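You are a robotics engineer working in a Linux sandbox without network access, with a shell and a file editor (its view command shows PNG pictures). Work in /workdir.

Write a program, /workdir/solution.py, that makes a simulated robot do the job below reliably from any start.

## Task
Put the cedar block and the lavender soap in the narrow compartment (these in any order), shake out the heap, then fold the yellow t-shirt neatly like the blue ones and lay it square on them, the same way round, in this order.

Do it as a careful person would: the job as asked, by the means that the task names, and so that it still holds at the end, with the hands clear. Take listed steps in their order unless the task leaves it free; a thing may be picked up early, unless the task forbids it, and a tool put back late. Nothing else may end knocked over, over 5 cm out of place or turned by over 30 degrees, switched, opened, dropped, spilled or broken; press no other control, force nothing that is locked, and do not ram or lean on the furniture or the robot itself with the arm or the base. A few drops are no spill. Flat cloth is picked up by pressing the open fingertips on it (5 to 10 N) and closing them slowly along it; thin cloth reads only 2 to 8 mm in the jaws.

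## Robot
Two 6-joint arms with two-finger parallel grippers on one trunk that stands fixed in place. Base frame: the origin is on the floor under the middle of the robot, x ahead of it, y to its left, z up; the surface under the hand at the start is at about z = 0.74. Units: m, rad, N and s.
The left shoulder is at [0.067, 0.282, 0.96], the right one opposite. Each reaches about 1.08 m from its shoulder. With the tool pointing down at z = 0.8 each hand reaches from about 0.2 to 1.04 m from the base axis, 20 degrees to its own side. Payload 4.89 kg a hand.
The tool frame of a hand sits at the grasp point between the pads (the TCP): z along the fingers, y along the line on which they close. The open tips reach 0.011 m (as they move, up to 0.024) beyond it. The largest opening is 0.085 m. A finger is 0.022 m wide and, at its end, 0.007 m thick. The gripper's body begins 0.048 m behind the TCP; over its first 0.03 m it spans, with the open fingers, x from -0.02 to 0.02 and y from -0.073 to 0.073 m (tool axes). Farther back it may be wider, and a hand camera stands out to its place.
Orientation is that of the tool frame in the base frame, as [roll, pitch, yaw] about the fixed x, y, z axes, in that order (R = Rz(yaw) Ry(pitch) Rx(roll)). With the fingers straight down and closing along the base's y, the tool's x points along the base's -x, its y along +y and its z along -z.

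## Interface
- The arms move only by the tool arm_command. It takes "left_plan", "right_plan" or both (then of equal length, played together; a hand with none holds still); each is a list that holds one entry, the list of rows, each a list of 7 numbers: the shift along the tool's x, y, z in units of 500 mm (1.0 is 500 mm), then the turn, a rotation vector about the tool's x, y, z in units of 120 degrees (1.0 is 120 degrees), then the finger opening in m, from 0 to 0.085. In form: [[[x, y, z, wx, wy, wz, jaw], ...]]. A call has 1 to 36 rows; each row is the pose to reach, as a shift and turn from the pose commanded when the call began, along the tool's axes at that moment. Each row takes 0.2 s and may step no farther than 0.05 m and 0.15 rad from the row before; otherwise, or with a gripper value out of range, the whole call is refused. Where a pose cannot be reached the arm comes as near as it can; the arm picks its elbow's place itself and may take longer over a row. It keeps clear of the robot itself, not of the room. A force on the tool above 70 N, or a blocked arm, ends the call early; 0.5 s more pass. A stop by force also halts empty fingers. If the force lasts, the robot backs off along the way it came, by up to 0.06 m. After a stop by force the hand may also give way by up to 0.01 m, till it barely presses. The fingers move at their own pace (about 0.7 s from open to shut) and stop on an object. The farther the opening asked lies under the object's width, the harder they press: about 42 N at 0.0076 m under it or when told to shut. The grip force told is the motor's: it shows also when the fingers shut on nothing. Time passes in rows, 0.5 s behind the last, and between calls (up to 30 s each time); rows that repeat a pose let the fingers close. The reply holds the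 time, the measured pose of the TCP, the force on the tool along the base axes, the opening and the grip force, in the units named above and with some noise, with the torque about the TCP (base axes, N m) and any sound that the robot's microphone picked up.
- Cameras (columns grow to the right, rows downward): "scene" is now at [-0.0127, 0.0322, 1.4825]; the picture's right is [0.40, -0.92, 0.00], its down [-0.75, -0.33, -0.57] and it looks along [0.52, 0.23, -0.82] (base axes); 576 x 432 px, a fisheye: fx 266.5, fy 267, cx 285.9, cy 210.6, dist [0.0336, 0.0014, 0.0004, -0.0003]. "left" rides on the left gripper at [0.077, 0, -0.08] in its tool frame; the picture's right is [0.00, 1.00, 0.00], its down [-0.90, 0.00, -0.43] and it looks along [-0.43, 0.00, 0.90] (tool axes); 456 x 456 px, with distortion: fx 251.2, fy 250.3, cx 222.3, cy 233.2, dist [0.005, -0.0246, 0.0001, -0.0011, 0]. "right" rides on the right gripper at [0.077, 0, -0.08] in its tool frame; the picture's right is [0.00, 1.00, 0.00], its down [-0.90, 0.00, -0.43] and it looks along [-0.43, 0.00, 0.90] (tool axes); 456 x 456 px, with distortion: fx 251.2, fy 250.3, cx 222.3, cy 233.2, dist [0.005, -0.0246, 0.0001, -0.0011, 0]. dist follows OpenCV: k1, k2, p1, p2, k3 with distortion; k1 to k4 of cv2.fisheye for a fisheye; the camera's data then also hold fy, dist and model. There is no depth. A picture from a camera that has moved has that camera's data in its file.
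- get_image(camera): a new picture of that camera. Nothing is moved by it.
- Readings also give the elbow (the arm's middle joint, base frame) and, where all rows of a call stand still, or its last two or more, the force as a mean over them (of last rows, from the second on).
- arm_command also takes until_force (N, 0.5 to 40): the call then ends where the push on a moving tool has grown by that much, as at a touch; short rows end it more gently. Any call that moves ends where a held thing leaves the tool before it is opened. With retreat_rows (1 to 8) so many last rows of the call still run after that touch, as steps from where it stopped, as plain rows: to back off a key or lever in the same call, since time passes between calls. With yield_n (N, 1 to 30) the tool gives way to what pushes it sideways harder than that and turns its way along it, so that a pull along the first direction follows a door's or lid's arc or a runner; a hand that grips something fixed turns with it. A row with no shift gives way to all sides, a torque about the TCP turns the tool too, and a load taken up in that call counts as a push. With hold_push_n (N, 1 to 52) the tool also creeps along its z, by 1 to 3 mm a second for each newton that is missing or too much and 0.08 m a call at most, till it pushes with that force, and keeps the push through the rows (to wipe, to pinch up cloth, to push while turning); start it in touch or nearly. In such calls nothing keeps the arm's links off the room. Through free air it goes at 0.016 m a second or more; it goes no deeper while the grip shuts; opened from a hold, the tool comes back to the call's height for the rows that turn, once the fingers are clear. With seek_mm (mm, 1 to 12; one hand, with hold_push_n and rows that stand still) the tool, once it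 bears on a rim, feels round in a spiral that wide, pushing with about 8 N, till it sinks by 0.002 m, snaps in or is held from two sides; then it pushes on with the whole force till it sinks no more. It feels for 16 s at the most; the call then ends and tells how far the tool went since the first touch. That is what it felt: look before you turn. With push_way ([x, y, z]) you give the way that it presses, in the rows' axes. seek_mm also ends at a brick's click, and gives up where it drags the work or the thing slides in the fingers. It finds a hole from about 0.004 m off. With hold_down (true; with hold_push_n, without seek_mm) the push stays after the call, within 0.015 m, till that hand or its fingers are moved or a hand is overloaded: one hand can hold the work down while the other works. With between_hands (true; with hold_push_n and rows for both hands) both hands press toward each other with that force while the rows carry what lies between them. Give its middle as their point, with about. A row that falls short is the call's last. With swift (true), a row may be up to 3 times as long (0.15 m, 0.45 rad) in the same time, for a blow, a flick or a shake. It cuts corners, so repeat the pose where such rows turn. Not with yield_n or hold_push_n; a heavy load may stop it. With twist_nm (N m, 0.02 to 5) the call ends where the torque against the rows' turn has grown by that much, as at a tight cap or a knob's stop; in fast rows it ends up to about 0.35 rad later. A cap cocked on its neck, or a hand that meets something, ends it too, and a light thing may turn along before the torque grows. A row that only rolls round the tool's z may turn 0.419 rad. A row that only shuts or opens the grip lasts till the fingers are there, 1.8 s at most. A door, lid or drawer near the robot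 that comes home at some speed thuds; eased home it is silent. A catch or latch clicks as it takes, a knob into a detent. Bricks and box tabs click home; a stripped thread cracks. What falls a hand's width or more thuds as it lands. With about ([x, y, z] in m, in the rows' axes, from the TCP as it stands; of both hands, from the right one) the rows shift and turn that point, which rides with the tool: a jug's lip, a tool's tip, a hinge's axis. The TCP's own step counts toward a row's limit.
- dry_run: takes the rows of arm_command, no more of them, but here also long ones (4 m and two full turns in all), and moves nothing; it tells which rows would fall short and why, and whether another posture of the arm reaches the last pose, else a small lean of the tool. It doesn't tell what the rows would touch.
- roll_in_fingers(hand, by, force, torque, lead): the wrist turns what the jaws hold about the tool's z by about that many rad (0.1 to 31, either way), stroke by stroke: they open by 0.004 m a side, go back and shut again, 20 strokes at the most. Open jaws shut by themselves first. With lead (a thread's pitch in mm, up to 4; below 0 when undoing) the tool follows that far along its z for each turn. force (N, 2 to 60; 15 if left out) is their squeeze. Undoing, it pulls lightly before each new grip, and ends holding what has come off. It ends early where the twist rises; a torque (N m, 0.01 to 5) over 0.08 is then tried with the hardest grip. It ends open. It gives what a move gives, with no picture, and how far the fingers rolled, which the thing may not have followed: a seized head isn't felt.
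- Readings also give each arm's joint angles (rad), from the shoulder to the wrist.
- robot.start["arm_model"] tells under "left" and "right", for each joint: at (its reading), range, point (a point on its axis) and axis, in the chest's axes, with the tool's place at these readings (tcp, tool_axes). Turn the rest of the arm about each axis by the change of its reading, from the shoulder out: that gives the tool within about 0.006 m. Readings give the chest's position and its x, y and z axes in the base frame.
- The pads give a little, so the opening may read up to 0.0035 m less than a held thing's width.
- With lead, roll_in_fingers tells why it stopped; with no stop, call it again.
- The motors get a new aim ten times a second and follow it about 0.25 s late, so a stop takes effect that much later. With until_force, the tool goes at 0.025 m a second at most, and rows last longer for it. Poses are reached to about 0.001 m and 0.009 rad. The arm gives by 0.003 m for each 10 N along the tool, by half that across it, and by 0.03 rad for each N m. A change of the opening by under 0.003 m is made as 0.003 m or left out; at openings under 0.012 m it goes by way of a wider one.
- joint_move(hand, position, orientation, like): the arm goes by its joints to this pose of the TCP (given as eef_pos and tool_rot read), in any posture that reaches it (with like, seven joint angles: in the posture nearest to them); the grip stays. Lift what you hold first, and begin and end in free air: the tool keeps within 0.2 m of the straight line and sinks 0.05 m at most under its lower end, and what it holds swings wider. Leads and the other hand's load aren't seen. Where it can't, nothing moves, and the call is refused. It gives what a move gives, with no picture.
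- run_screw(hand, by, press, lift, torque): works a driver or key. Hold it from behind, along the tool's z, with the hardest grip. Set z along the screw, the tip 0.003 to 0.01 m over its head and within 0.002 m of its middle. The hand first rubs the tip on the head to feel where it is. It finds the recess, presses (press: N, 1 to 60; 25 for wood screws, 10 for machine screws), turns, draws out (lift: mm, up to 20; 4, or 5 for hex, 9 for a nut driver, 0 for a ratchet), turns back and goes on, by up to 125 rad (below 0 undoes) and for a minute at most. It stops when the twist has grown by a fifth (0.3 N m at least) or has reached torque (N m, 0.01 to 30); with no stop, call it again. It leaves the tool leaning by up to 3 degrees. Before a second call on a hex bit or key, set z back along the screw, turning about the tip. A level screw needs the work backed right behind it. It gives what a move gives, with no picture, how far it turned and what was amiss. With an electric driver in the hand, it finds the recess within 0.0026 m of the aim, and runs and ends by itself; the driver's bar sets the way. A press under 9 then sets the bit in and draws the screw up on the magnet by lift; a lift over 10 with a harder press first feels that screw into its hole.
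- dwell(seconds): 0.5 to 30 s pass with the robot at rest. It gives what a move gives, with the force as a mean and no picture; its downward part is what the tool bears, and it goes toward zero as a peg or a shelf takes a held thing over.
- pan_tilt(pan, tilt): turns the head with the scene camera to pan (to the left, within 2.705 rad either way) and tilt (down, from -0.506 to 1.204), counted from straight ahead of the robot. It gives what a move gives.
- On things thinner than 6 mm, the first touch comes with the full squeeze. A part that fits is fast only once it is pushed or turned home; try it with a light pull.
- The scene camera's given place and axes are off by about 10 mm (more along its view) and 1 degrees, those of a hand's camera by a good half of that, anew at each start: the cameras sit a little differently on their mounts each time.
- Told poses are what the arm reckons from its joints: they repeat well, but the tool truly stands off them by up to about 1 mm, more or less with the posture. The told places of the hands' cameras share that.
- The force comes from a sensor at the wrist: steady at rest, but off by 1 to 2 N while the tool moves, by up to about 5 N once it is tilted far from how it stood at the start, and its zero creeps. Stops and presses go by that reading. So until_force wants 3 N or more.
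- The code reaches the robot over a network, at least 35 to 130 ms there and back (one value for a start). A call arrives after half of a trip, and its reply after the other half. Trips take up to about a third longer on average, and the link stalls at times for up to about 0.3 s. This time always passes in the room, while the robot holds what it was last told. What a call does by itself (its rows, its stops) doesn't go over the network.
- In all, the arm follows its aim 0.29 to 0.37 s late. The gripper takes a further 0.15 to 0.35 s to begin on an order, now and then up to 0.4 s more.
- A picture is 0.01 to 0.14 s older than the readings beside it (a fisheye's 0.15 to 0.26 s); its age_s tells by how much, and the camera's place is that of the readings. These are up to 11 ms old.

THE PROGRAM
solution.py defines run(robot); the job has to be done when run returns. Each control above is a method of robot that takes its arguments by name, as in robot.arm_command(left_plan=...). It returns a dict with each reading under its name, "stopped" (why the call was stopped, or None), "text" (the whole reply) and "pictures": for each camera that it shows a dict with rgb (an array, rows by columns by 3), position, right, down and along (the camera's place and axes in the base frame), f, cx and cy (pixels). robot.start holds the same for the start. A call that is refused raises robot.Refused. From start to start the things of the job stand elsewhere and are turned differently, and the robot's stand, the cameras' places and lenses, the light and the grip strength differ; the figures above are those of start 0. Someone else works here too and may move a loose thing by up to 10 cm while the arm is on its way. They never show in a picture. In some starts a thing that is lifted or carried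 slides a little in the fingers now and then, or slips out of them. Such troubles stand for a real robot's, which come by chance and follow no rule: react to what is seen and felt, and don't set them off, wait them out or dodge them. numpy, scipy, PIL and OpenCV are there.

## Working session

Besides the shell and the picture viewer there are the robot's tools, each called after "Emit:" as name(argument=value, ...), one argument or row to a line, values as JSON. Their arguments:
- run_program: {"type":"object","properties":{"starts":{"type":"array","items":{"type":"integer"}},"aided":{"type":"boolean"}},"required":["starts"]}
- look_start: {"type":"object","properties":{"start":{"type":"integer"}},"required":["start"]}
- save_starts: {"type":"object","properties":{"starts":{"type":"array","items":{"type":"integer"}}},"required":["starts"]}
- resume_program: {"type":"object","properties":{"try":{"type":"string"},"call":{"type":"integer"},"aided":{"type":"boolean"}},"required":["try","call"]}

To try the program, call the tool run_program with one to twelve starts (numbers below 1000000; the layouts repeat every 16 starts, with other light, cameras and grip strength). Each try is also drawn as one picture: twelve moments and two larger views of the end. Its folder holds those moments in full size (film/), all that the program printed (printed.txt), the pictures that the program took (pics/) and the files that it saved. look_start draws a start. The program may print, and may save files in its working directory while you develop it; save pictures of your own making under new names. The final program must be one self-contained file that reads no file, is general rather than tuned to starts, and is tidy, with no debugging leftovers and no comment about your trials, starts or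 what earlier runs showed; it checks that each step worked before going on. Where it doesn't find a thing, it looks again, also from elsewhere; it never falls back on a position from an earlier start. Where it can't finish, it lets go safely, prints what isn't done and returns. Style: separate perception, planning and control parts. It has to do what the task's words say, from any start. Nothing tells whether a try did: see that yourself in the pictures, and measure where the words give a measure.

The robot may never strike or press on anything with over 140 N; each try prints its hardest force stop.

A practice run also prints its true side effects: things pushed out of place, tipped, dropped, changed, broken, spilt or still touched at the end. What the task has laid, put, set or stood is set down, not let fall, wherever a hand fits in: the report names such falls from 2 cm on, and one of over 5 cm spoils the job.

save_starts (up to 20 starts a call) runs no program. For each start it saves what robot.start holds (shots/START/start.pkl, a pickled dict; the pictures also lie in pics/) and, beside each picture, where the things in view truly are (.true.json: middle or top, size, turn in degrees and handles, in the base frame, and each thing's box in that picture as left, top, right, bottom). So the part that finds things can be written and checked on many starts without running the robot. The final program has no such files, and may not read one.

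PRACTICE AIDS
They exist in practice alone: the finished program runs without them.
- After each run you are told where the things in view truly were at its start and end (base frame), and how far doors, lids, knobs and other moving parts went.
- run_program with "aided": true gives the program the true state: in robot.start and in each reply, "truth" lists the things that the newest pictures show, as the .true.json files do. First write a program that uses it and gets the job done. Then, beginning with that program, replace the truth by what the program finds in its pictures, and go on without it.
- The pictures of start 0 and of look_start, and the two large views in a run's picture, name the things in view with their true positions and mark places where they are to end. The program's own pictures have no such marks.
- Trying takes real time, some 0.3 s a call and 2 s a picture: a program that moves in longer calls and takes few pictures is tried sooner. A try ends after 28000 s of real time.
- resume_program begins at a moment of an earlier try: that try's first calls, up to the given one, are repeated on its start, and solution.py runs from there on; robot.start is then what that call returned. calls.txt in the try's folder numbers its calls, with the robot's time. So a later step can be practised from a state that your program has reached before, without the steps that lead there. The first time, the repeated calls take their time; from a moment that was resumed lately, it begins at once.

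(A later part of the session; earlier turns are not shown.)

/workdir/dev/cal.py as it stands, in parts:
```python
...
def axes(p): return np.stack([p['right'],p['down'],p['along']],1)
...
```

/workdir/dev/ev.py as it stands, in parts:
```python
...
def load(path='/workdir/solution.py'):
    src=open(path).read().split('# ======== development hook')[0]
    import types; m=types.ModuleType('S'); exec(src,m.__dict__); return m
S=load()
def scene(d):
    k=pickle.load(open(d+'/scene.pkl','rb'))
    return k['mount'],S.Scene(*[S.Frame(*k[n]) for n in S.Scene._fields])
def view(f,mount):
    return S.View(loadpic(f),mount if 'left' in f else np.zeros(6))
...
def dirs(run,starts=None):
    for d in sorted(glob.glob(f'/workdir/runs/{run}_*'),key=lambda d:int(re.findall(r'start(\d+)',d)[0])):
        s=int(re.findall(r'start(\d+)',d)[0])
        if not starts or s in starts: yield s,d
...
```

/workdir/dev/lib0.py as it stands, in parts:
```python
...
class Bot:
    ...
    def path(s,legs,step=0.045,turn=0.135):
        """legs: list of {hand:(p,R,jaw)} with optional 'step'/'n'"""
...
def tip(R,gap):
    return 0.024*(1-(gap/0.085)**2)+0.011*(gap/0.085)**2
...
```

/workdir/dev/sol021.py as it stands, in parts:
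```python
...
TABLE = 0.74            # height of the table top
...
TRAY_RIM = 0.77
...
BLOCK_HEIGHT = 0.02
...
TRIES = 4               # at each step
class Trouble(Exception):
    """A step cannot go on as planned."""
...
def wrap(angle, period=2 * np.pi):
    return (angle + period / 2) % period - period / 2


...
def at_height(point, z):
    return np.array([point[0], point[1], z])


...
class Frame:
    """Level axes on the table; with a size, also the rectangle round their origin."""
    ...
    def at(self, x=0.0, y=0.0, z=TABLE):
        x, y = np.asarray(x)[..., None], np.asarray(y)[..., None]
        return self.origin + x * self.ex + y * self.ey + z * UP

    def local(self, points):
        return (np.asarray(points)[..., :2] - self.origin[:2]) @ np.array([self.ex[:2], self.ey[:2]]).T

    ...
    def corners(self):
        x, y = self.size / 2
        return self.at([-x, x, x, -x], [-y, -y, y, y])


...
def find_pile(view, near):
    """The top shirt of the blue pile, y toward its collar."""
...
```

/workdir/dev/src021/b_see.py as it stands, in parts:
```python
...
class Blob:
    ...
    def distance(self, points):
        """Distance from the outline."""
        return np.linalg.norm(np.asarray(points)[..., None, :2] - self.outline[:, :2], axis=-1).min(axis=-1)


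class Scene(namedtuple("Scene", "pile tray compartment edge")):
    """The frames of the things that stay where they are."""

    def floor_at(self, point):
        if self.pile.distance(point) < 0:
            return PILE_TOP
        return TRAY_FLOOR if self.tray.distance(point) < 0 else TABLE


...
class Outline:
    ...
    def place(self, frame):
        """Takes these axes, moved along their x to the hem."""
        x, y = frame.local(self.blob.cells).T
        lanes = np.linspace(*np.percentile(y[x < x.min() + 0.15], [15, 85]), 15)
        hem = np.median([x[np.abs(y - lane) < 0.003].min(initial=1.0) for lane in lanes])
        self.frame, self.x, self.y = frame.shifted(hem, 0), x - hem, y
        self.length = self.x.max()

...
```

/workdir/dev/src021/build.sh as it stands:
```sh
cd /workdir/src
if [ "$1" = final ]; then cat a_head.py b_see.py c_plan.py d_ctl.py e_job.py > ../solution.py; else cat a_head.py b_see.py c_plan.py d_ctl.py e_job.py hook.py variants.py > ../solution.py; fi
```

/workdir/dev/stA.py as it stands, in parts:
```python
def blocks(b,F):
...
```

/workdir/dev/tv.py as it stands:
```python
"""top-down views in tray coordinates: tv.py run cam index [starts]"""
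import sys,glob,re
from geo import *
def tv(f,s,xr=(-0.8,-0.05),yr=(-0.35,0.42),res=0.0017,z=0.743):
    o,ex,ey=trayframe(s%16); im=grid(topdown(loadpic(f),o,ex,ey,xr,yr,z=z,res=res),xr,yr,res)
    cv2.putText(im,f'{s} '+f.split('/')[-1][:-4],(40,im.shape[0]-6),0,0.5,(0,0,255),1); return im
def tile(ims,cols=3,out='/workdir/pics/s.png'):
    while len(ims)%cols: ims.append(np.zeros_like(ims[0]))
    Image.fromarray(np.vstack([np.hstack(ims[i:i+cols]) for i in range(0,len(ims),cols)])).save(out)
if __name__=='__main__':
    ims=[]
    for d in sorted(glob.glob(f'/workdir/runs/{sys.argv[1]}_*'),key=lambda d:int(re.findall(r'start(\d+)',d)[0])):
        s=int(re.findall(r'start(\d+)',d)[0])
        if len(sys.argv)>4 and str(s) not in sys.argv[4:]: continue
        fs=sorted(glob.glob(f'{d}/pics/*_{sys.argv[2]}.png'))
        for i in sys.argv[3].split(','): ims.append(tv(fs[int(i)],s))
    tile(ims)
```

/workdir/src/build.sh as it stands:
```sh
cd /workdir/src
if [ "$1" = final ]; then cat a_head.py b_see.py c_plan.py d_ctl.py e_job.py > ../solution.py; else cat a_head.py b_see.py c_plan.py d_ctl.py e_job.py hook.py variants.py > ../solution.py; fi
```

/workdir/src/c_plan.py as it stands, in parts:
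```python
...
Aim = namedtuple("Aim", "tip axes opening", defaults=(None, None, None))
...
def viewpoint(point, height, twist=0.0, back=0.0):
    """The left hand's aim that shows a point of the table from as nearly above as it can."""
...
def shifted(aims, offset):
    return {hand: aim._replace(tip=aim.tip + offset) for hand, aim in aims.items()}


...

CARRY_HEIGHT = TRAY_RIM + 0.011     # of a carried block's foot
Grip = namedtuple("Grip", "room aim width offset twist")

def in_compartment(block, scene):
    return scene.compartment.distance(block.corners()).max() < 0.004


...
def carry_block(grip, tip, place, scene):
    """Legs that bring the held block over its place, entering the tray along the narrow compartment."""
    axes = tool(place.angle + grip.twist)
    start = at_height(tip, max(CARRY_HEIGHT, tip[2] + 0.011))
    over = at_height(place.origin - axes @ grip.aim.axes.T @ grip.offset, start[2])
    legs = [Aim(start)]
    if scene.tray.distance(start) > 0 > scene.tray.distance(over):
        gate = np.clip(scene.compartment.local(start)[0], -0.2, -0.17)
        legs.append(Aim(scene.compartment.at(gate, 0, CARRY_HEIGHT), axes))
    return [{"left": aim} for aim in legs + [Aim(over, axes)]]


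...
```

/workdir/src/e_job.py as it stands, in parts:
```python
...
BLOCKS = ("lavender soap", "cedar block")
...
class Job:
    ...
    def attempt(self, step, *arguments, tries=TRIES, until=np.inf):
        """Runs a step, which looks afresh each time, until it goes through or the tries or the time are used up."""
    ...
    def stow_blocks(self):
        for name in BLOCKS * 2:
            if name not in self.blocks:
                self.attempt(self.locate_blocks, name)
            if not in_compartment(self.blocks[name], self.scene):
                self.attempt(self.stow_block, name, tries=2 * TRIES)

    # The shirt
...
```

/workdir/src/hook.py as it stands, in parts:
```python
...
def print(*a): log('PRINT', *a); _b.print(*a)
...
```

```bash
cd /workdir/src && cp -r /workdir/src /workdir/dev/src022 && python - <<'E'
def sub(f,a,b):
    s=open(f).read(); assert s.count(a)==1,(f,a,s.count(a)); open(f,'w').write(s.replace(a,b))
sub('c_plan.py','''CARRY_HEIGHT = TRAY_RIM + 0.011     # of a carried block's foot
''','''CARRY_HEIGHT = TABLE + 0.041                        # of the fingertips that carry a block over the table
CROSSING_HEIGHT = TRAY_RIM + BLOCK_HEIGHT + 0.003   # and over the tray: clear even if it has slid down in them
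''')
sub('c_plan.py','''    start = at_height(tip, max(CARRY_HEIGHT, tip[2] + 0.011))
    over = at_height(place.origin - axes @ grip.aim.axes.T @ grip.offset, start[2])
    legs = [Aim(start)]
    if scene.tray.distance(start) > 0 > scene.tray.distance(over):
        gate = np.clip(scene.compartment.local(start)[0], -0.2, -0.17)
        legs.append(Aim(scene.compartment.at(gate, 0, CARRY_HEIGHT), axes))
    return [{"left": aim} for aim in legs + [Aim(over, axes)]]
''','''    over = place.origin - axes @ grip.aim.axes.T @ grip.offset
    from_tray, to_tray = scene.tray.distance(np.array([tip, over])) < 0
    legs = [Aim(at_height(tip, max(CROSSING_HEIGHT if from_tray else CARRY_HEIGHT, tip[2] + 0.011)))]
    if to_tray and not from_tray:
        gate = np.clip(scene.compartment.local(tip)[0], -0.2, -0.18)
        legs.append(Aim(scene.compartment.at(gate, 0, CROSSING_HEIGHT), axes))
    return [{"left": aim} for aim in legs + [Aim(at_height(over, legs[-1].tip[2]), axes)]]
''')
sub('b_see.py','''    """The frames of the things that stay where they are."""

''','''    """The frames of the things that the work is laid out by."""

    def following(self, pile):
        """The scene with the pile where it is now seen. If it has moved, so has the tray that it lies in."""
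        now = Frame(pile.origin, self.pile.angle + wrap(pile.angle - self.pile.angle, np.pi), self.pile.size)
        if np.linalg.norm(now.corners() - self.pile.corners(), axis=1).max() < 0.012:
            return self
        return Scene(*(Frame(now.at(*self.pile.local(old.origin)), old.angle + now.angle - self.pile.angle, old.size)
                       for old in (self.pile, self.tray, self.compartment)), self.edge)

''')
sub('e_job.py','''        for name in BLOCKS * 2:
            if name not in self.blocks:
                self.attempt(self.locate_blocks, name)
            if not in_compartment(self.blocks[name], self.scene):
                self.attempt(self.stow_block, name, tries=2 * TRIES)
''','''        """Stows the blocks one by one, and makes sure that the tray has stayed under them."""
        for _ in range(TRIES):
            for name in BLOCKS:
                if name not in self.blocks:
                    self.attempt(self.locate_blocks, name)
                if not in_compartment(self.blocks[name], self.scene):
                    self.attempt(self.stow_block, name, tries=2 * TRIES)
            self.scene = self.scene.following(self.attempt(self.see_pile, self.scene.pile.origin))
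            if all(in_compartment(block, self.scene) for block in self.blocks.values()):
                return
        raise Trouble("the blocks do not stay in the compartment")
''')
E
bash build.sh; cat /workdir/dev/mock2.py | head -80
```

```text
"""kinematic stand-in that replays real pictures, chosen by the calling step"""
import sys,glob,pickle,json,os,traceback,time,numpy as np
sys.path.insert(0,'/workdir/dev')
from scipy.spatial.transform import Rotation as Rot
import lib0,geo
os.makedirs('/tmp/mock',exist_ok=True); os.chdir('/tmp/mock')
class Mock:
    class Refused(Exception): pass
    def __init__(s,k,ns):
        s.k=k; s.ns=ns; s.start=pickle.load(open(f'/workdir/shots/{k}/start.pkl','rb'))
        s.start['truth']=json.load(open(f'/workdir/shots/{k}/pics/000_scene.true.json'))['things']
        s.st=dict(s.start); s.n=0; s.sv=[geo.loadpic(f) for f in sorted(glob.glob(f'/workdir/runs/012_start{k+16}/pics/*_left.png'))]
        s.start['pictures']['left']=s.sv[0]; s.i=0; s.c=0
        s.cl={k:geo.loadpic(f'/workdir/runs/015_start65/pics/{n}_left.png') for k,n in dict(B='081',flat='099',half='113',strip='127',end='149').items()}
        s.sc=pickle.load(open('/workdir/runs/015_start65/scene.pkl','rb'))
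    def moved(s,p,name='edge'):
        o1,a1,_=s.sc[name]; J=s.ns['_J']['job']; e=getattr(J.scene,name); R=Rot.from_euler('z',e.angle-a1).as_matrix()
        v=s.ns['View'](p,s.sc['mount']); ax=R@v.axes@Rot.from_rotvec(-J.mount[3:]).as_matrix()
        return {**p,'position':e.origin+R@(v.position-o1)-ax@J.mount[:3],'right':ax[:,0],'down':ax[:,1],'along':ax[:,2]}
    def arm_command(s,**k):
        s.n+=1; where=[f.name for f in traceback.extract_stack() if hasattr(s.ns['Job'],f.name) or f.name=='run'][-1]
        for h in ('left','right'):
            if h+'_plan' not in k: continue
            rows=k[h+'_plan'][0]; assert 1<=len(rows)<=36; json.dumps(k)
            p0=np.array(s.st[h+'_eef_pos']); R0=Rot.from_euler('xyz',s.st[h+'_tool_rot']).as_matrix(); pp,RR=p0,R0
            m=3 if k.get('swift') else 1; worst=0; j=0; low=9
            for r in rows:
                p=p0+R0@np.array(r[:3])*0.5; R=R0@Rot.from_rotvec(np.array(r[3:6])*np.radians(120)).as_matrix()
                assert np.linalg.norm(p-pp)<=0.05*m+1e-9 and Rot.from_matrix(RR.T@R).magnitude()<=0.15*m+1e-9 and 0<=r[6]<=0.085,(where,h,r)
                st,j6,_=lib0.posture(h,p,R); worst=max(worst,st); j=max(j,abs(j6)); pp,RR=p,R; low=min(low,(p+R@[0.077,0,-0.088])[2])
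            if worst>0.814 or j>2.95 or low<0.772: print('  !!',where,h,'reach %.3f j6 %.2f cam %.3f'%(worst,j,low))
            s.st[h+'_eef_pos']=list(pp); s.st[h+'_tool_rot']=list(Rot.from_matrix(RR).as_euler('xyz'))
            s.st[h+'_finger_gap']=max(0.003,rows[-1][6]) if not(where=='grip_block' and rows[-1][6]<0.04 and len(rows)==1) else rows[-1][6]+0.015
            s.st[h+'_finger_force']=40*(rows[-1][6]<0.001)
        s.st['clock']+=0.2*len(rows)+0.5
        return dict(s.st)
    def get_image(s,camera):
        st=[f.name for f in traceback.extract_stack()]; J=s.ns['_J']['job']
        if camera!='left': p=s.start['pictures'][camera]
        elif 'see_pile' in st or sys._getframe(4).f_locals.get('what')=='the tray': p=s.sv[4]
        elif 'survey' in st and 'seek' in st: p=s.sv[1]
        elif 'survey' in st: s.i+=1; p=s.sv[s.i]
        elif 'grip_block' in st: p={**s.sv[6],'rgb':s.sv[6]['rgb']*0}
        elif 'stow_blocks' in st: p=s.sv[6]
        elif 'shake_by_ends' in st: s.c+=1; p=s.sv[7+s.c%2]
        elif 'shake_out' in st:
            s.m=getattr(s,'m',-1)+1; p=s.sv[7] if s.m==0 else s.moved(s.cl[['B','flat','flat','flat','flat','flat','flat','flat'][min(s.m-1,7)]])
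        elif 'fold_side' in st:
            s.f=getattr(s,'f',-1)+1; p=s.moved(s.cl[['flat','half','half','strip'][s.f%4]])
        elif 'lay_strip' in st: p=s.moved(s.cl['strip'])
        elif 'clear_pile' in st and not hasattr(s,'m'): p=s.sv[4]
        else: p=s.moved(s.cl['end'],'pile')
        return {**s.st,'pictures':{camera:p}}
    def pan_tilt(s,pan,tilt): return dict(s.st)
for k in map(int,sys.argv[1:]):
    ns={}; exec(open('/workdir/solution.py').read(),ns); ns['VARIANTS']={k:dict(FLAT=float(os.environ.get('FLAT',0.02)),TUCK=0.04)}; t=time.time()
    if os.path.exists('log.txt'): os.remove('log.txt')
    mb=ns['Job'].measure_block; done={}
    sd=ns['Job'].set_block_down
    def setd(j,name,grip,place):
        r=sd(j,name,grip,place); done[name]=ns['Frame'](place.origin,place.angle,(0.05,0.033)); return r
    def meas(j,name):
        b=mb(j,name); j.blocks.update(done); return j.blocks[name]
    ns['Job'].set_block_down=setd; ns['Job'].measure_block=meas
    m=Mock(k,ns); print('==',k); ns['run'](m); print('  clock',round(m.st['clock']),'calls',m.n,'cpu',round(time.time()-t))
    os.system(f"cp log.txt log{k}.txt; grep -E 'Trace|Error' log.txt")
```

```bash
cd /workdir/dev; (for k in 0 1 4 11; do timeout 250 python mock2.py $k 2>&1 | tail -8; done); grep -E "set_block_down" /tmp/mock/log11.txt | head
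```

```text
== 0
moves ends side
Edges [-0.106  0.082 -0.116  0.108] pile [0.179 0.216]
Done.
  clock 218 calls 102 cpu 19
== 1
moves ends side
Edges [-0.106  0.082 -0.116  0.108] pile [0.179 0.216]
Done.
  clock 224 calls 102 cpu 18
== 4
moves ends side
Edges [-0.106  0.082 -0.116  0.108] pile [0.179 0.216]
Done.
  clock 225 calls 102 cpu 17
== 11
moves ends side
Edges [-0.106  0.082 -0.116  0.108] pile [0.179 0.216]
Done.
  clock 226 calls 103 cpu 14
t=36.2 real=5 set_block_down n=22 {} l:[ 0.403 -0.086  0.793] F[0. 0. 0.] gap 0.0376  
t=39.3 real=5 set_block_down n=13 {'until_force': 6} l:[ 0.403 -0.086  0.742] F[0. 0. 0.] gap 0.0376  
t=40.0 real=5 set_block_down n=1 {} l:[ 0.403 -0.086  0.742] F[0. 0. 0.] gap 0.0666  
t=41.1 real=5 set_block_down n=3 {} l:[ 0.403 -0.086  0.842] F[0. 0. 0.] gap 0.0666  
t=55.9 real=7 set_block_down n=12 {} l:[ 0.487 -0.016  0.793] F[0. 0. 0.] gap 0.0363  
t=59.0 real=7 set_block_down n=13 {'until_force': 6} l:[ 0.487 -0.016  0.742] F[0. 0. 0.] gap 0.0363  
t=59.7 real=7 set_block_down n=1 {} l:[ 0.487 -0.016  0.742] F[0. 0. 0.] gap 0.0653  
t=60.8 real=7 set_block_down n=3 {} l:[ 0.487 -0.016  0.842] F[0. 0. 0.] gap 0.0653  
```

```bash
cd /workdir/dev; cat > /tmp/t_follow.py <<'E'
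import sys,glob,json,pickle,numpy as np
sys.path.insert(0,'/workdir/dev')
from ev import *
def num(f): return int(f.split('/')[-1].split('_')[0])
# how far apart are two sightings of the unmoved pile (survey against later ones)?
for s,d in dirs('021'):
    d=f'/workdir/runs/021_start{s}'
    m,sc=scene(d); fs=sorted(glob.glob(d+'/pics/*_left.png'),key=num)
    w=S.viewpoint(sc.pile.origin,0.37); P=w.tip+w.axes@S.CAMERA
    out=[]
    for f in fs:
        if np.linalg.norm(np.array(json.load(open(f[:-4]+'.json'))['position'])-P)<0.012:
            p=S.find_pile(view(f,m),sc.pile.origin)
            if p:
                now=S.Frame(p.origin, sc.pile.angle+S.wrap(p.angle-sc.pile.angle,np.pi), sc.pile.size)
                out.append((num(f),round(float(np.linalg.norm(now.corners()-sc.pile.corners(),axis=1).max()),4), sc.following(p) is sc))
    print(s,out)
p=sc.pile.shifted(0.03,0.02,0.1); n=sc.following(p)
print(n.pile.local(n.tray.origin), sc.pile.local(sc.tray.origin), n.tray.angle-sc.tray.angle, n.compartment.size)
E
python /tmp/t_follow.py
```

```text
160 [(20, 0.0042, True), (22, 0.0008, True), (143, 0.0026, True)]
161 [(20, 0.0, True), (22, 0.0004, True), (196, 0.0, True)]
162 [(20, 0.0001, True), (22, 0.0001, True), (156, 0.0014, True), (168, 0.0014, True)]
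163 [(22, 0.0029, True), (163, 0.001, True)]
164 [(22, 0.0012, True), (166, 0.0004, True)]
165 [(22, 0.0013, True), (150, 0.0006, True)]
166 [(22, 0.001, True), (162, 0.0022, True)]
167 [(20, 0.0016, True), (22, 0.0018, True), (148, 0.0062, True)]
168 [(22, 0.0045, True), (152, 0.0019, True)]
169 [(20, 0.0054, True), (22, 0.0052, True), (164, 0.0065, True)]
170 [(22, 0.0014, True), (155, 0.0013, True)]
173 [(20, 0.0022, True), (22, 0.0023, True), (161, 0.0016, True)]
[-0.00020315 -0.02331385] [-0.00020315 -0.02331385] 0.09999999999999964 [0.25851155 0.05412685]
```

```bash
cd /workdir/src && sed -i 's/axis=1).max() < 0.012:\n            return self//' b_see.py && python - <<'E'
s=open('b_see.py').read(); a="self.pile.corners(), axis=1).max() < 0.012"; assert s.count(a)==1
open('b_see.py','w').write(s.replace(a,a[:-5]+'0.015'))
E
bash build.sh final && cd /workdir && python -m py_compile solution.py && awk 'length>120{print FILENAME": "FNR}' solution.py; wc solution.py
python - <<'E'
import ast,collections,re
src=open('/workdir/solution.py').read(); t=ast.parse(src)
uses=collections.Counter()
for n in ast.walk(t):
    if isinstance(n,ast.Name) and isinstance(n.ctx,ast.Load): uses[n.id]+=1
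    if isinstance(n,ast.Attribute) and isinstance(n.ctx,ast.Load): uses[n.attr]+=1
defs=[]
for n in ast.walk(t):
    if isinstance(n,(ast.FunctionDef,ast.ClassDef)): defs.append(n.name)
    if isinstance(n,ast.Name) and isinstance(n.ctx,ast.Store): defs.append(n.id)
    if isinstance(n,ast.Attribute) and isinstance(n.ctx,ast.Store): defs.append(n.attr)
    if isinstance(n,ast.arg): defs.append(n.arg)
print('unused',sorted({d for d in defs if not uses[d]}))
import builtins
known=set(defs)|set(dir(builtins))|{'np','cv2','math','itertools','contextlib','namedtuple','least_squares','Rotation','trouble','refusal'}
print('undefined',{n.id for n in ast.walk(t) if isinstance(n,ast.Name) and n.id not in known})
print([l for l in src.split('\n') if re.search(r'truth|open\(|pickle|debug|trial|start \d|run \d',l)])
E
grep -n -B3 -A3 "^# ------" solution.py | grep -v "^--$" | head -90
```

```text
 1633  9838 81318 solution.py
unused ['_', '__init__']
undefined set()
[]
36-    """A step cannot go on as planned."""
37-
38-
39:# ---------------------------------------------------------------------------------------------
40-# Geometry
41:# ---------------------------------------------------------------------------------------------
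42-
43-def unit(vector):
44-    return np.asarray(vector, float) / np.linalg.norm(vector)
102-BASE = Frame((0.0, 0.0), 0.0)
103-
104-
105:# ---------------------------------------------------------------------------------------------
106-# Perception
107:# ---------------------------------------------------------------------------------------------
108-
109-# Tests on a pixel's red/green and blue/green ratios, each relative to that of the table top,
110-# and on its brightness.
583-    return np.median(edge) - y[tip]
584-
585-
586:# ---------------------------------------------------------------------------------------------
587-# Planning: the arms
588:# ---------------------------------------------------------------------------------------------
589-
590-# An aim places a hand by the point where its shut fingertips meet; None keeps a value as it is.
591-# A leg of a move maps hands to their aims.
797-    return {hand: aim._replace(tip=aim.tip + offset) for hand, aim in aims.items()}
798-
799-
800:# ---------------------------------------------------------------------------------------------
801-# Planning: the blocks
802:# ---------------------------------------------------------------------------------------------
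803-
804-CARRY_HEIGHT = TABLE + 0.041                        # of the fingertips that carry a block over the table
805-CROSSING_HEIGHT = TRAY_RIM + BLOCK_HEIGHT + 0.003   # and over the tray: clear even if it has slid down in them
870-    return [{"left": aim} for aim in legs + [Aim(at_height(over, legs[-1].tip[2]), axes)]]
871-
872-
873:# ---------------------------------------------------------------------------------------------
874-# Planning: the shirt
875:# ---------------------------------------------------------------------------------------------
876-
877-LAID = TABLE + 0.011    # height of the fingertips when they let go of cloth on the table
878-SLEEVE_SPAN = 0.43      # between the hands that hold the shirt by its sleeves
1169-    return shifted(grips, (PILE_TOP + 0.02 - TABLE) * UP)
1170-
1171-
1172:# ---------------------------------------------------------------------------------------------
1173-# Control
1174:# ---------------------------------------------------------------------------------------------
1175-
1176-class Arms:
1177-    """Moves the hands, and tells by Trouble when a move did not go as asked."""
1325-            self.play(rows_through(self.aims(), [leg]), HANDS)
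1326-
1327-
1328:# ---------------------------------------------------------------------------------------------
1329-# The job
1330:# ---------------------------------------------------------------------------------------------
1331-
1332-BLOCKS = ("lavender soap", "cedar block")
1333-PATIENCE = 1500         # s on the robot's clock, after which the shirt is not shaken any more
```

Emit:
run_program(
  starts=[192,193,194,195,196,197,198,199,200,201,202,203],
)

```text
start 192: the program ran to its end; ended at 1126 s after 452 calls; force stops 0; side effects: none; picture: runs/023_start192/film.png
truly, at the start (base frame, m): cedar block middle [0.618, 0.112, 0.75], turned 67.0 degrees; narrow compartment top [0.392, -0.102, 0.745], turned -132.0 degrees; lavender soap middle [0.545, 0.067, 0.75], turned 77.0 degrees; yellow t-shirt middle [0.794, 0.017, 0.772], its own corners (two of the hem, then the upper outer ends) [[0.736, 0.072, 0.741], [0.792, 0.025, 0.741], [0.755, -0.086, 0.741], [0.812, 0.11, 0.741]], the middle of its top edge [0.834, -0.059, 0.745], 21% lying open; folded blue t-shirt middle [0.514, -0.208, 0.776], turned -131.0 degrees; folded blue t-shirt middle [0.52, -0.217, 0.755], turned -132.0 degrees; wardrobe tray middle [0.493, -0.192, 0.755], turned -132.0 degrees
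truly, at the end (base frame, m): cedar block middle [0.428, -0.061, 0.755], turned 48.0 degrees; narrow compartment top [0.392, -0.102, 0.745], turned -132.0 degrees; lavender soap middle [0.354, -0.142, 0.755], turned 48.0 degrees; yellow t-shirt middle [0.501, -0.211, 0.8], its own corners (two of the hem, then the upper outer ends) [[0.567, -0.253, 0.797], [0.541, -0.288, 0.795], [0.536, -0.261, 0.792], [0.568, -0.197, 0.798]], the middle of its top edge [0.59, -0.277, 0.793], 28% lying open
truly, parts that move: cordless stapler trigger slides from 0 (shut) to 7 (open) mm: -0 at the start, -0 to -0 on the way, -0 at the end
Trying again: the folded shirt sticks out by 0.038 m
Trying again: the left hand holds no cloth
Trying again: stopped in row 22 (left hand): the held thing left the tool; the commanded pose is now the measured one
Trying again: stopped in row 10 (left hand): the held thing left the tool; the commanded pose is now the measured one
Done.

start 193: the program ran to its end; ended at 315 s after 137 calls; force stops 0; side effects: none; picture: runs/023_start193/film.png
truly, at the start (base frame, m): cedar block middle [0.611, 0.071, 0.75], turned -70.0 degrees; narrow compartment top [0.366, -0.137, 0.745], turned -136.0 degrees; lavender soap middle [0.49, 0.037, 0.75], turned 25.0 degrees; yellow t-shirt middle [0.725, -0.038, 0.772], its own corners (two of the hem, then the upper outer ends) [[0.666, 0.014, 0.741], [0.723, -0.031, 0.741], [0.69, -0.143, 0.741], [0.74, 0.055, 0.741]], the middle of its top edge [0.768, -0.114, 0.745], 20% lying open; folded blue t-shirt middle [0.479, -0.252, 0.776], turned -136.0 degrees; folded blue t-shirt middle [0.48, -0.262, 0.755], turned -137.0 degrees; wardrobe tray middle [0.459, -0.234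, 0.755], turned -136.0 degrees; battery pack middle [0.972, -0.454, 0.807], turned -42.0 degrees
truly, at the end (base frame, m): cedar block middle [0.406, -0.096, 0.755], turned -136.0 degrees; narrow compartment top [0.366, -0.137, 0.745], turned -136.0 degrees; lavender soap middle [0.327, -0.173, 0.755], turned 43.0 degrees; yellow t-shirt middle [0.476, -0.245, 0.8], its own corners (two of the hem, then the upper outer ends) [[0.539, -0.281, 0.794], [0.515, -0.317, 0.796], [0.47, -0.325, 0.802], [0.545, -0.249, 0.797]], the middle of its top edge [0.555, -0.323, 0.788], 28% lying open; folded blue t-shirt middle [0.479, -0.252, 0.776], turned -136.0 degrees; folded blue t-shirt middle [0.48, -0.262, 0.755], turned -137.0 degrees
Done.

start 194: the program ran to its end; ended at 299 s after 130 calls; force stops 0; side effects: none; picture: runs/023_start194/film.png
truly, at the start (base frame, m): cedar block middle [0.54, 0.027, 0.75], turned 78.0 degrees; narrow compartment top [0.357, -0.138, 0.745], turned -135.0 degrees; lavender soap middle [0.449, 0.035, 0.75], turned -147.0 degrees; yellow t-shirt middle [0.727, -0.076, 0.772], its own corners (two of the hem, then the upper outer ends) [[0.655, -0.043, 0.741], [0.723, -0.07, 0.741], [0.725, -0.187, 0.741], [0.714, 0.017, 0.741]], the middle of its top edge [0.79, -0.135, 0.745], 21% lying open; folded blue t-shirt middle [0.473, -0.251, 0.776], turned -134.0 degrees; folded blue t-shirt middle [0.475, -0.259, 0.755], turned -136.0 degrees; wardrobe tray middle [0.453, -0.233, 0.755], turned -135.0 degrees
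truly, at the end (base frame, m): cedar block middle [0.396, -0.099, 0.755], turned 45.0 degrees; narrow compartment top [0.357, -0.138, 0.745], turned -135.0 degrees; lavender soap middle [0.318, -0.176, 0.755], turned -135.0 degrees; yellow t-shirt middle [0.463, -0.254, 0.802], its own corners (two of the hem, then the upper outer ends) [[0.531, -0.287, 0.796], [0.505, -0.303, 0.805], [0.454, -0.329, 0.792], [0.467, -0.284, 0.799]], the middle of its top edge [0.546, -0.323, 0.788], 26% lying open; folded blue t-shirt middle [0.473, -0.251, 0.776], turned -134.0 degrees; folded blue t-shirt middle [0.475, -0.259, 0.755], turned -136.0 degrees
Done.

start 195: the program ran to its end; ended at 318 s after 149 calls; force stops 0; side effects: none; picture: runs/023_start195/film.png
truly, at the start (base frame, m): cedar block middle [0.67, 0.174, 0.75], turned -63.0 degrees; narrow compartment top [0.472, -0.02, 0.745], turned -138.0 degrees; lavender soap middle [0.629, 0.1, 0.75], turned -24.0 degrees; yellow t-shirt middle [0.858, 0.056, 0.772], its own corners (two of the hem, then the upper outer ends) [[0.782, 0.081, 0.741], [0.853, 0.061, 0.741], [0.867, -0.054, 0.741], [0.835, 0.147, 0.741]], the middle of its top edge [0.927, 0.004, 0.745], 21% lying open; folded blue t-shirt middle [0.582, -0.139, 0.776], turned -137.0 degrees; folded blue t-shirt middle [0.582, -0.149, 0.755], turned -139.0 degrees; wardrobe tray middle [0.563, -0.12, 0.755], turned -138.0 degrees
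truly, at the end (base frame, m): cedar block middle [0.513, 0.017, 0.755], turned -138.0 degrees; narrow compartment top [0.472, -0.02, 0.745], turned -138.0 degrees; lavender soap middle [0.432, -0.057, 0.755], turned 42.0 degrees; yellow t-shirt middle [0.577, -0.138, 0.801], its own corners (two of the hem, then the upper outer ends) [[0.637, -0.174, 0.795], [0.614, -0.188, 0.796], [0.56, -0.205, 0.805], [0.623, -0.153, 0.799]], the middle of its top edge [0.643, -0.224, 0.788], 28% lying open
Trying again: stopped in row 12 (left hand): the held thing left the tool; the commanded pose is now the measured one
Done.

start 196: the program ran to its end; ended at 325 s after 146 calls; force stops 0; side effects: none; picture: runs/023_start196/film.png
truly, at the start (base frame, m): cedar block middle [0.781, 0.162, 0.75], turned -173.0 degrees; narrow compartment top [0.539, -0.03, 0.745], turned -134.0 degrees; lavender soap middle [0.656, 0.116, 0.75], turned -107.0 degrees; yellow t-shirt middle [0.897, 0.095, 0.772], its own corners (two of the hem, then the upper outer ends) [[0.847, 0.156, 0.741], [0.896, 0.103, 0.741], [0.847, -0.003, 0.741], [0.927, 0.185, 0.741]], the middle of its top edge [0.929, 0.014, 0.745], 21% lying open; folded blue t-shirt middle [0.656, -0.142, 0.776], turned -134.0 degrees; folded blue t-shirt middle [0.659, -0.151, 0.755], turned -135.0 degrees; wardrobe tray middle [0.636, -0.125, 0.755], turned -134.0 degrees
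truly, at the end (base frame, m): cedar block middle [0.58, 0.009, 0.755], turned -134.0 degrees; narrow compartment top [0.539, -0.03, 0.745], turned -134.0 degrees; lavender soap middle [0.502, -0.068, 0.755], turned -134.0 degrees; yellow t-shirt middle [0.643, -0.14, 0.802], its own corners (two of the hem, then the upper outer ends) [[0.697, -0.162, 0.792], [0.65, -0.195, 0.792], [0.635, -0.207, 0.801], [0.709, -0.134, 0.797]], the middle of its top edge [0.714, -0.216, 0.788], 26% lying open
Trying again: the lavender soap has moved
Done.

start 197: the program ran to its end; ended at 324 s after 138 calls; force stops 1, the hardest at 70 N; side effects: none; picture: runs/023_start197/film.png
truly, at the start (base frame, m): cedar block middle [0.637, 0.164, 0.75], turned 113.0 degrees; narrow compartment top [0.428, -0.067, 0.745], turned -135.0 degrees; lavender soap middle [0.589, 0.05, 0.75], turned -176.0 degrees; yellow t-shirt middle [0.819, 0.003, 0.772], its own corners (two of the hem, then the upper outer ends) [[0.776, 0.07, 0.741], [0.818, 0.011, 0.741], [0.757, -0.088, 0.741], [0.859, 0.089, 0.741]], the middle of its top edge [0.84, -0.081, 0.745], 21% lying open; folded blue t-shirt middle [0.543, -0.18, 0.776], turned -134.0 degrees; folded blue t-shirt middle [0.546, -0.189, 0.755], turned -136.0 degrees; wardrobe tray middle [0.523, -0.163, 0.755], turned -135.0 degrees
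truly, at the end (base frame, m): cedar block middle [0.467, -0.028, 0.755], turned 45.0 degrees; narrow compartment top [0.428, -0.067, 0.745], turned -135.0 degrees; lavender soap middle [0.389, -0.106, 0.755], turned -136.0 degrees; yellow t-shirt middle [0.533, -0.176, 0.801], its own corners (two of the hem, then the upper outer ends) [[0.615, -0.207, 0.795], [0.567, -0.248, 0.795], [0.543, -0.259, 0.797], [0.557, -0.176, 0.805]], the middle of its top edge [0.609, -0.253, 0.788], 28% lying open
Trying again: stopped in row 1 (left hand): the force on the tool passed its limit at 70 N (the readings are from after the stop); the commanded pose is now the measured one
Done.

start 198: the program ran to its end; ended at 315 s after 143 calls; force stops 0; side effects: none; picture: runs/023_start198/film.png
truly, at the start (base frame, m): cedar block middle [0.724, 0.251, 0.75], turned -46.0 degrees; narrow compartment top [0.479, 0.038, 0.745], turned -133.0 degrees; lavender soap middle [0.649, 0.198, 0.75], turned 57.0 degrees; yellow t-shirt middle [0.884, 0.127, 0.772], its own corners (two of the hem, then the upper outer ends) [[0.848, 0.198, 0.741], [0.884, 0.134, 0.741], [0.813, 0.042, 0.741], [0.933, 0.208, 0.741]], the middle of its top edge [0.896, 0.041, 0.745], 21% lying open; folded blue t-shirt middle [0.597, -0.072, 0.776], turned -133.0 degrees; folded blue t-shirt middle [0.602, -0.081, 0.755], turned -134.0 degrees; wardrobe tray middle [0.577, -0.055, 0.755], turned -133.0 degrees
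truly, at the end (base frame, m): cedar block middle [0.515, 0.079, 0.755], turned -134.0 degrees; narrow compartment top [0.479, 0.038, 0.745], turned -133.0 degrees; lavender soap middle [0.442, -0.003, 0.755], turned 47.0 degrees; yellow t-shirt middle [0.594, -0.062, 0.801], its own corners (two of the hem, then the upper outer ends) [[0.659, -0.097, 0.796], [0.64, -0.121, 0.797], [0.587, -0.132, 0.801], [0.657, -0.018, 0.803]], the middle of its top edge [0.67, -0.137, 0.788], 27% lying open
Trying again: the lavender soap has moved
Done.

start 199: the program ran to its end; ended at 335 s after 151 calls; force stops 0; side effects: none; picture: runs/023_start199/film.png
truly, at the start (base frame, m): cedar block middle [0.658, 0.113, 0.75], turned -138.0 degrees; narrow compartment top [0.474, -0.116, 0.745], turned -136.0 degrees; lavender soap middle [0.56, 0.048, 0.75], turned 157.0 degrees; yellow t-shirt middle [0.84, -0.05, 0.772], its own corners (two of the hem, then the upper outer ends) [[0.797, 0.017, 0.741], [0.84, -0.042, 0.741], [0.778, -0.142, 0.741], [0.88, 0.036, 0.741]], the middle of its top edge [0.861, -0.134, 0.745], 21% lying open; folded blue t-shirt middle [0.589, -0.23, 0.776], turned -135.0 degrees; folded blue t-shirt middle [0.591, -0.239, 0.755], turned -136.0 degrees; wardrobe tray middle [0.569, -0.212, 0.755], turned -136.0 degrees
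truly, at the end (base frame, m): cedar block middle [0.515, -0.074, 0.755], turned -136.0 degrees; narrow compartment top [0.474, -0.116, 0.745], turned -136.0 degrees; lavender soap middle [0.437, -0.152, 0.755], turned -135.0 degrees; yellow t-shirt middle [0.59, -0.223, 0.802], its own corners (two of the hem, then the upper outer ends) [[0.66, -0.243, 0.796], [0.631, -0.281, 0.796], [0.6, -0.307, 0.799], [0.635, -0.231, 0.805]], the middle of its top edge [0.65, -0.296, 0.792], 27% lying open
Trying again: stopped in row 5 (left hand): the held thing left the tool; the commanded pose is now the measured one
Done.

start 200: the program ran to its end; ended at 360 s after 152 calls; force stops 0; side effects: none; picture: runs/023_start200/film.png
truly, at the start (base frame, m): cedar block middle [0.68, 0.297, 0.75], turned 78.0 degrees; narrow compartment top [0.462, 0.085, 0.745], turned -139.0 degrees; lavender soap middle [0.593, 0.217, 0.75], turned 6.0 degrees; yellow t-shirt middle [0.792, 0.139, 0.772], its own corners (two of the hem, then the upper outer ends) [[0.737, 0.197, 0.741], [0.79, 0.146, 0.741], [0.748, 0.038, 0.741], [0.815, 0.231, 0.741]], the middle of its top edge [0.828, 0.06, 0.745], 21% lying open; folded blue t-shirt middle [0.569, -0.036, 0.776], turned -138.0 degrees; folded blue t-shirt middle [0.569, -0.046, 0.755], turned -139.0 degrees; wardrobe tray middle [0.55, -0.017, 0.755], turned -139.0 degrees
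truly, at the end (base frame, m): cedar block middle [0.503, 0.122, 0.755], turned 41.0 degrees; narrow compartment top [0.462, 0.085, 0.745], turned -139.0 degrees; lavender soap middle [0.42, 0.049, 0.755], turned 41.0 degrees; yellow t-shirt middle [0.569, -0.025, 0.8], its own corners (two of the hem, then the upper outer ends) [[0.654, -0.05, 0.796], [0.605, -0.093, 0.795], [0.563, -0.11, 0.797], [0.611, -0.01, 0.804]], the middle of its top edge [0.627, -0.123, 0.788], 28% lying open
Done.

start 201: the program ran to its end; ended at 298 s after 130 calls; force stops 0; side effects: none; picture: runs/023_start201/film.png
truly, at the start (base frame, m): cedar block middle [0.69, 0.293, 0.75], turned 8.0 degrees; narrow compartment top [0.472, 0.056, 0.745], turned -137.0 degrees; lavender soap middle [0.592, 0.23, 0.75], turned 159.0 degrees; yellow t-shirt middle [0.837, 0.135, 0.772], its own corners (two of the hem, then the upper outer ends) [[0.769, 0.177, 0.741], [0.834, 0.142, 0.741], [0.822, 0.026, 0.741], [0.836, 0.23, 0.741]], the middle of its top edge [0.893, 0.069, 0.745], 21% lying open; folded blue t-shirt middle [0.583, -0.062, 0.776], turned -137.0 degrees; folded blue t-shirt middle [0.584, -0.071, 0.755], turned -138.0 degrees; wardrobe tray middle [0.564, -0.043, 0.755], turned -137.0 degrees
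truly, at the end (base frame, m): cedar block middle [0.51, 0.095, 0.755], turned 42.0 degrees; narrow compartment top [0.472, 0.056, 0.745], turned -137.0 degrees; lavender soap middle [0.431, 0.02, 0.755], turned -138.0 degrees; yellow t-shirt middle [0.57, -0.063, 0.801], its own corners (two of the hem, then the upper outer ends) [[0.631, -0.102, 0.795], [0.605, -0.134, 0.798], [0.584, -0.116, 0.799], [0.62, -0.058, 0.796]], the middle of its top edge [0.647, -0.147, 0.788], 27% lying open
Done.

start 202: the program ran to its end; ended at 314 s after 146 calls; force stops 0; side effects: none; picture: runs/023_start202/film.png
truly, at the start (base frame, m): cedar block middle [0.574, 0.211, 0.75], turned -140.0 degrees; narrow compartment top [0.392, -0.032, 0.745], turned -135.0 degrees; lavender soap middle [0.521, 0.105, 0.75], turned -100.0 degrees; yellow t-shirt middle [0.773, 0.071, 0.772], its own corners (two of the hem, then the upper outer ends) [[0.74, 0.143, 0.741], [0.774, 0.079, 0.741], [0.7, -0.011, 0.741], [0.825, 0.151, 0.741]], the middle of its top edge [0.783, -0.015, 0.745], 21% lying open; folded blue t-shirt middle [0.508, -0.145, 0.776], turned -134.0 degrees; folded blue t-shirt middle [0.51, -0.153, 0.755], turned -136.0 degrees; wardrobe tray middle [0.488, -0.127, 0.755], turned -135.0 degrees
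truly, at the end (base frame, m): cedar block middle [0.432, 0.007, 0.755], turned -135.0 degrees; narrow compartment top [0.392, -0.032, 0.745], turned -135.0 degrees; lavender soap middle [0.353, -0.069, 0.755], turned -135.0 degrees; yellow t-shirt middle [0.498, -0.149, 0.8], its own corners (two of the hem, then the upper outer ends) [[0.584, -0.162, 0.795], [0.512, -0.242, 0.795], [0.481, -0.247, 0.799], [0.55, -0.138, 0.798]], the middle of its top edge [0.576, -0.225, 0.792], 29% lying open
Trying again: the cedar block has moved
Done.

start 203: the program ran to its end; ended at 354 s after 151 calls; force stops 0; side effects: none; picture: runs/023_start203/film.png
truly, at the start (base frame, m): cedar block middle [0.633, 0.161, 0.75], turned 73.0 degrees; narrow compartment top [0.448, -0.049, 0.745], turned -140.0 degrees; lavender soap middle [0.608, 0.076, 0.75], turned 124.0 degrees; yellow t-shirt middle [0.838, 0.004, 0.772], its own corners (two of the hem, then the upper outer ends) [[0.762, 0.027, 0.741], [0.833, 0.009, 0.741], [0.849, -0.106, 0.741], [0.813, 0.095, 0.741]], the middle of its top edge [0.908, -0.047, 0.745], 20% lying open; folded blue t-shirt middle [0.553, -0.172, 0.776], turned -139.0 degrees; folded blue t-shirt middle [0.552, -0.183, 0.755], turned -141.0 degrees; wardrobe tray middle [0.535, -0.153, 0.755], turned -140.0 degrees
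truly, at the end (base frame, m): cedar block middle [0.492, -0.013, 0.755], turned 40.0 degrees; narrow compartment top [0.448, -0.049, 0.745], turned -140.0 degrees; lavender soap middle [0.407, -0.083, 0.755], turned 40.0 degrees; yellow t-shirt middle [0.551, -0.166, 0.8], its own corners (two of the hem, then the upper outer ends) [[0.627, -0.198, 0.795], [0.571, -0.247, 0.797], [0.557, -0.231, 0.798], [0.632, -0.158, 0.795]], the middle of its top edge [0.62, -0.258, 0.788], 29% lying open
Done.
```

```bash
cd /workdir; cp solution.py dev/sol023.py; cp -r src dev/src023; ls runs/023_start197 runs/023_start197/film; ls runs/023_start197/pics | tr '\n' ' '; echo; cat dev/ev.py; head -c 5000 runs/023_start197/calls.txt
```

```text
runs/023_start197:
calls.txt
film
film.png
pics
printed.txt
solution.py

runs/023_start197/film:
00_0s.png
01_20s.png
02_42s.png
03_67s.png
04_85s.png
05_107s.png
06_130s.png
07_154s.png
08_185s.png
09_232s.png
10_278s.png
11_324s.png
000_left.json 000_left.png 000_right.json 000_right.png 000_scene.json 000_scene.png 002_left.json 002_left.png 005_left.json 005_left.png 007_left.json 007_left.png 010_left.json 010_left.png 012_left.json 012_left.png 015_left.json 015_left.png 017_left.json 017_left.png 020_left.json 020_left.png 022_left.json 022_left.png 024_left.json 024_left.png 027_left.json 027_left.png 029_left.json 029_left.png 032_left.json 032_left.png 042_left.json 042_left.png 045_left.json 045_left.png 047_left.json 047_left.png 058_left.json 058_left.png 060_left.json 060_left.png 063_left.json 063_left.png 065_left.json 065_left.png 068_left.json 068_left.png 070_left.json 070_left.png 090_left.json 090_left.png 109_left.json 109_left.png 117_left.json 117_left.png 119_left.json 119_left.png 131_left.json 131_left.png 137_left.json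 137_left.png 149_left.json 149_left.png 154_left.json 154_left.png 156_left.json 156_left.png 169_left.json 169_left.png 
"""edge-frame top-down views of a run's left pictures, with calibration: ev.py RUN starts 'picture numbers per start as negative indices'"""
import sys,glob,re,pickle,importlib.util
from geo import *
from tv import tile
def load(path='/workdir/solution.py'):
    src=open(path).read().split('# ======== development hook')[0]
    import types; m=types.ModuleType('S'); exec(src,m.__dict__); return m
S=load()
def scene(d):
    k=pickle.load(open(d+'/scene.pkl','rb'))
    return k['mount'],S.Scene(*[S.Frame(*k[n]) for n in S.Scene._fields])
def view(f,mount):
    return S.View(loadpic(f),mount if 'left' in f else np.zeros(6))
def td(f,frame,mount,xr,yr,z=0.745,res=0.0014,step=0.1,label=None):
    v=view(f,mount)
    X,Y=np.meshgrid(np.arange(xr[0],xr[1],res),np.arange(yr[1],yr[0],-res))
    c,r=v.project(frame.at(X,Y,z))
    im=cv2.remap(v.picture['rgb'],c.astype(np.float32),r.astype(np.float32),cv2.INTER_CUBIC)
    if step: im=grid(im,xr,yr,res,step)
    cv2.putText(im,label or (f.split('/')[-3][4:]+' '+f.split('/')[-1][:-4]),(40,im.shape[0]-6),0,0.5,(0,0,255),1); return im
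def dirs(run,starts=None):
    for d in sorted(glob.glob(f'/workdir/runs/{run}_*'),key=lambda d:int(re.findall(r'start(\d+)',d)[0])):
        s=int(re.findall(r'start(\d+)',d)[0])
        if not starts or s in starts: yield s,d
if __name__=='__main__':
    ims=[]
    for s,d in dirs(sys.argv[1],[int(a) for a in sys.argv[3:]]):
        m,sc=scene(d); fs=sorted(glob.glob(d+'/pics/*_left.png'))
        for i in sys.argv[2].split(','): ims.append(td(fs[int(i)],sc.edge,m,(-0.72,-0.08),(-0.05,0.5)))
    tile(ims)
1 3.9 s arm_command
2 4.0 s get_image
3 6.8 s arm_command
4 6.9 s get_image
5 9.7 s arm_command
6 9.8 s get_image
7 14.2 s arm_command
8 14.3 s get_image
9 16.6 s arm_command
10 16.7 s get_image
11 19.6 s arm_command
12 19.7 s get_image
13 22.6 s arm_command
14 22.8 s get_image
15 28.6 s arm_command
16 28.7 s get_image
17 29.9 s arm_command
18 30.1 s get_image
19 33.1 s arm_command
20 33.3 s get_image
21 35.1 s arm_command
22 35.2 s get_image
23 37.6 s arm_command
24 37.8 s get_image
25 41.6 s arm_command
26 41.7 s get_image
27 45.2 s arm_command
28 46.6 s arm_command
29 50.6 s arm_command
30 54.2 s arm_command
31 55.5 s arm_command
32 56.9 s arm_command
33 58.6 s arm_command
34 58.7 s get_image
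35 61.6 s arm_command
36 61.7 s get_image
37 63.6 s arm_command
38 63.8 s get_image
39 67.3 s arm_command
40 68.9 s arm_command
41 73.1 s arm_command
42 76.6 s arm_command
43 78.0 s arm_command
44 79.6 s arm_command
45 81.5 s arm_command
46 81.6 s get_image
47 83.8 s arm_command
48 83.9 s get_image
49 85.0 s arm_command
50 85.1 s get_image
51 87.8 s arm_command
52 88.0 s get_image
53 90.7 s arm_command
54 90.9 s get_image
55 93.3 s arm_command
56 93.5 s get_image
57 99.0 s arm_command
58 101.5 s arm_command
59 103.5 s arm_command
60 106.9 s arm_command
61 110.8 s arm_command
62 116.6 s arm_command
63 120.0 s arm_command
64 123.2 s arm_command
65 129.5 s arm_command
66 130.5 s arm_command
67 132.3 s arm_command
68 133.9 s arm_command
69 137.4 s arm_command
70 137.5 s get_image
71 143.4 s arm_command
72 145.9 s arm_command
73 147.9 s arm_command
74 153.7 s arm_command
75 158.7 s arm_command
76 161.7 s arm_command
77 165.1 s arm_command
78 173.5 s arm_command
79 175.1 s arm_command
80 177.0 s arm_command
81 178.7 s arm_command
82 180.1 s arm_command
83 184.9 s arm_command
84 185.0 s get_image
85 190.7 s arm_command
86 192.3 s arm_command
87 194.3 s arm_command
88 195.9 s arm_command
89 197.2 s arm_command
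90 201.4 s arm_command
91 201.5 s get_image
92 202.9 s arm_command
93 203.0 s get_image
94 208.3 s arm_command
95 209.9 s arm_command
96 211.9 s arm_command
97 217.7 s arm_command
98 219.7 s arm_command
99 222.3 s arm_command
100 224.0 s arm_command
101 225.5 s arm_command
102 228.3 s arm_command
103 228.5 s get_image
104 230.1 s arm_command
105 231.8 s arm_command
106 233.2 s arm_command
107 238.7 s arm_command
108 238.8 s get_image
109 243.5 s arm_command
110 245.0 s arm_command
111 247.0 s arm_command
112 252.8 s arm_command
113 254.9 s arm_command
114 258.2 s arm_command
115 260.8 s arm_command
116 262.2 s arm_command
117 265.5 s arm_command
118 265.6 s get_image
119 268.2 s arm_command
120 269.6 s arm_command
121 277.6 s arm_command
122 277.7 s get_image
123 280.8 s arm_command
124 280.9 s get_image
125 285.8 s arm_command
126 287.4 s arm_command
127 289.4 s arm_command
128 295.2 s arm_command
129 302.5 s arm_command
130 307.4 s arm_command
131 311.2 s arm_command
132 312.9 s arm_command
133 314.3 s arm_command
134 317.6 s arm_command
135 317.7 s get_image
136 318.9 s arm_command
137 319.9 s arm_command
138 324.0 s arm_command
```

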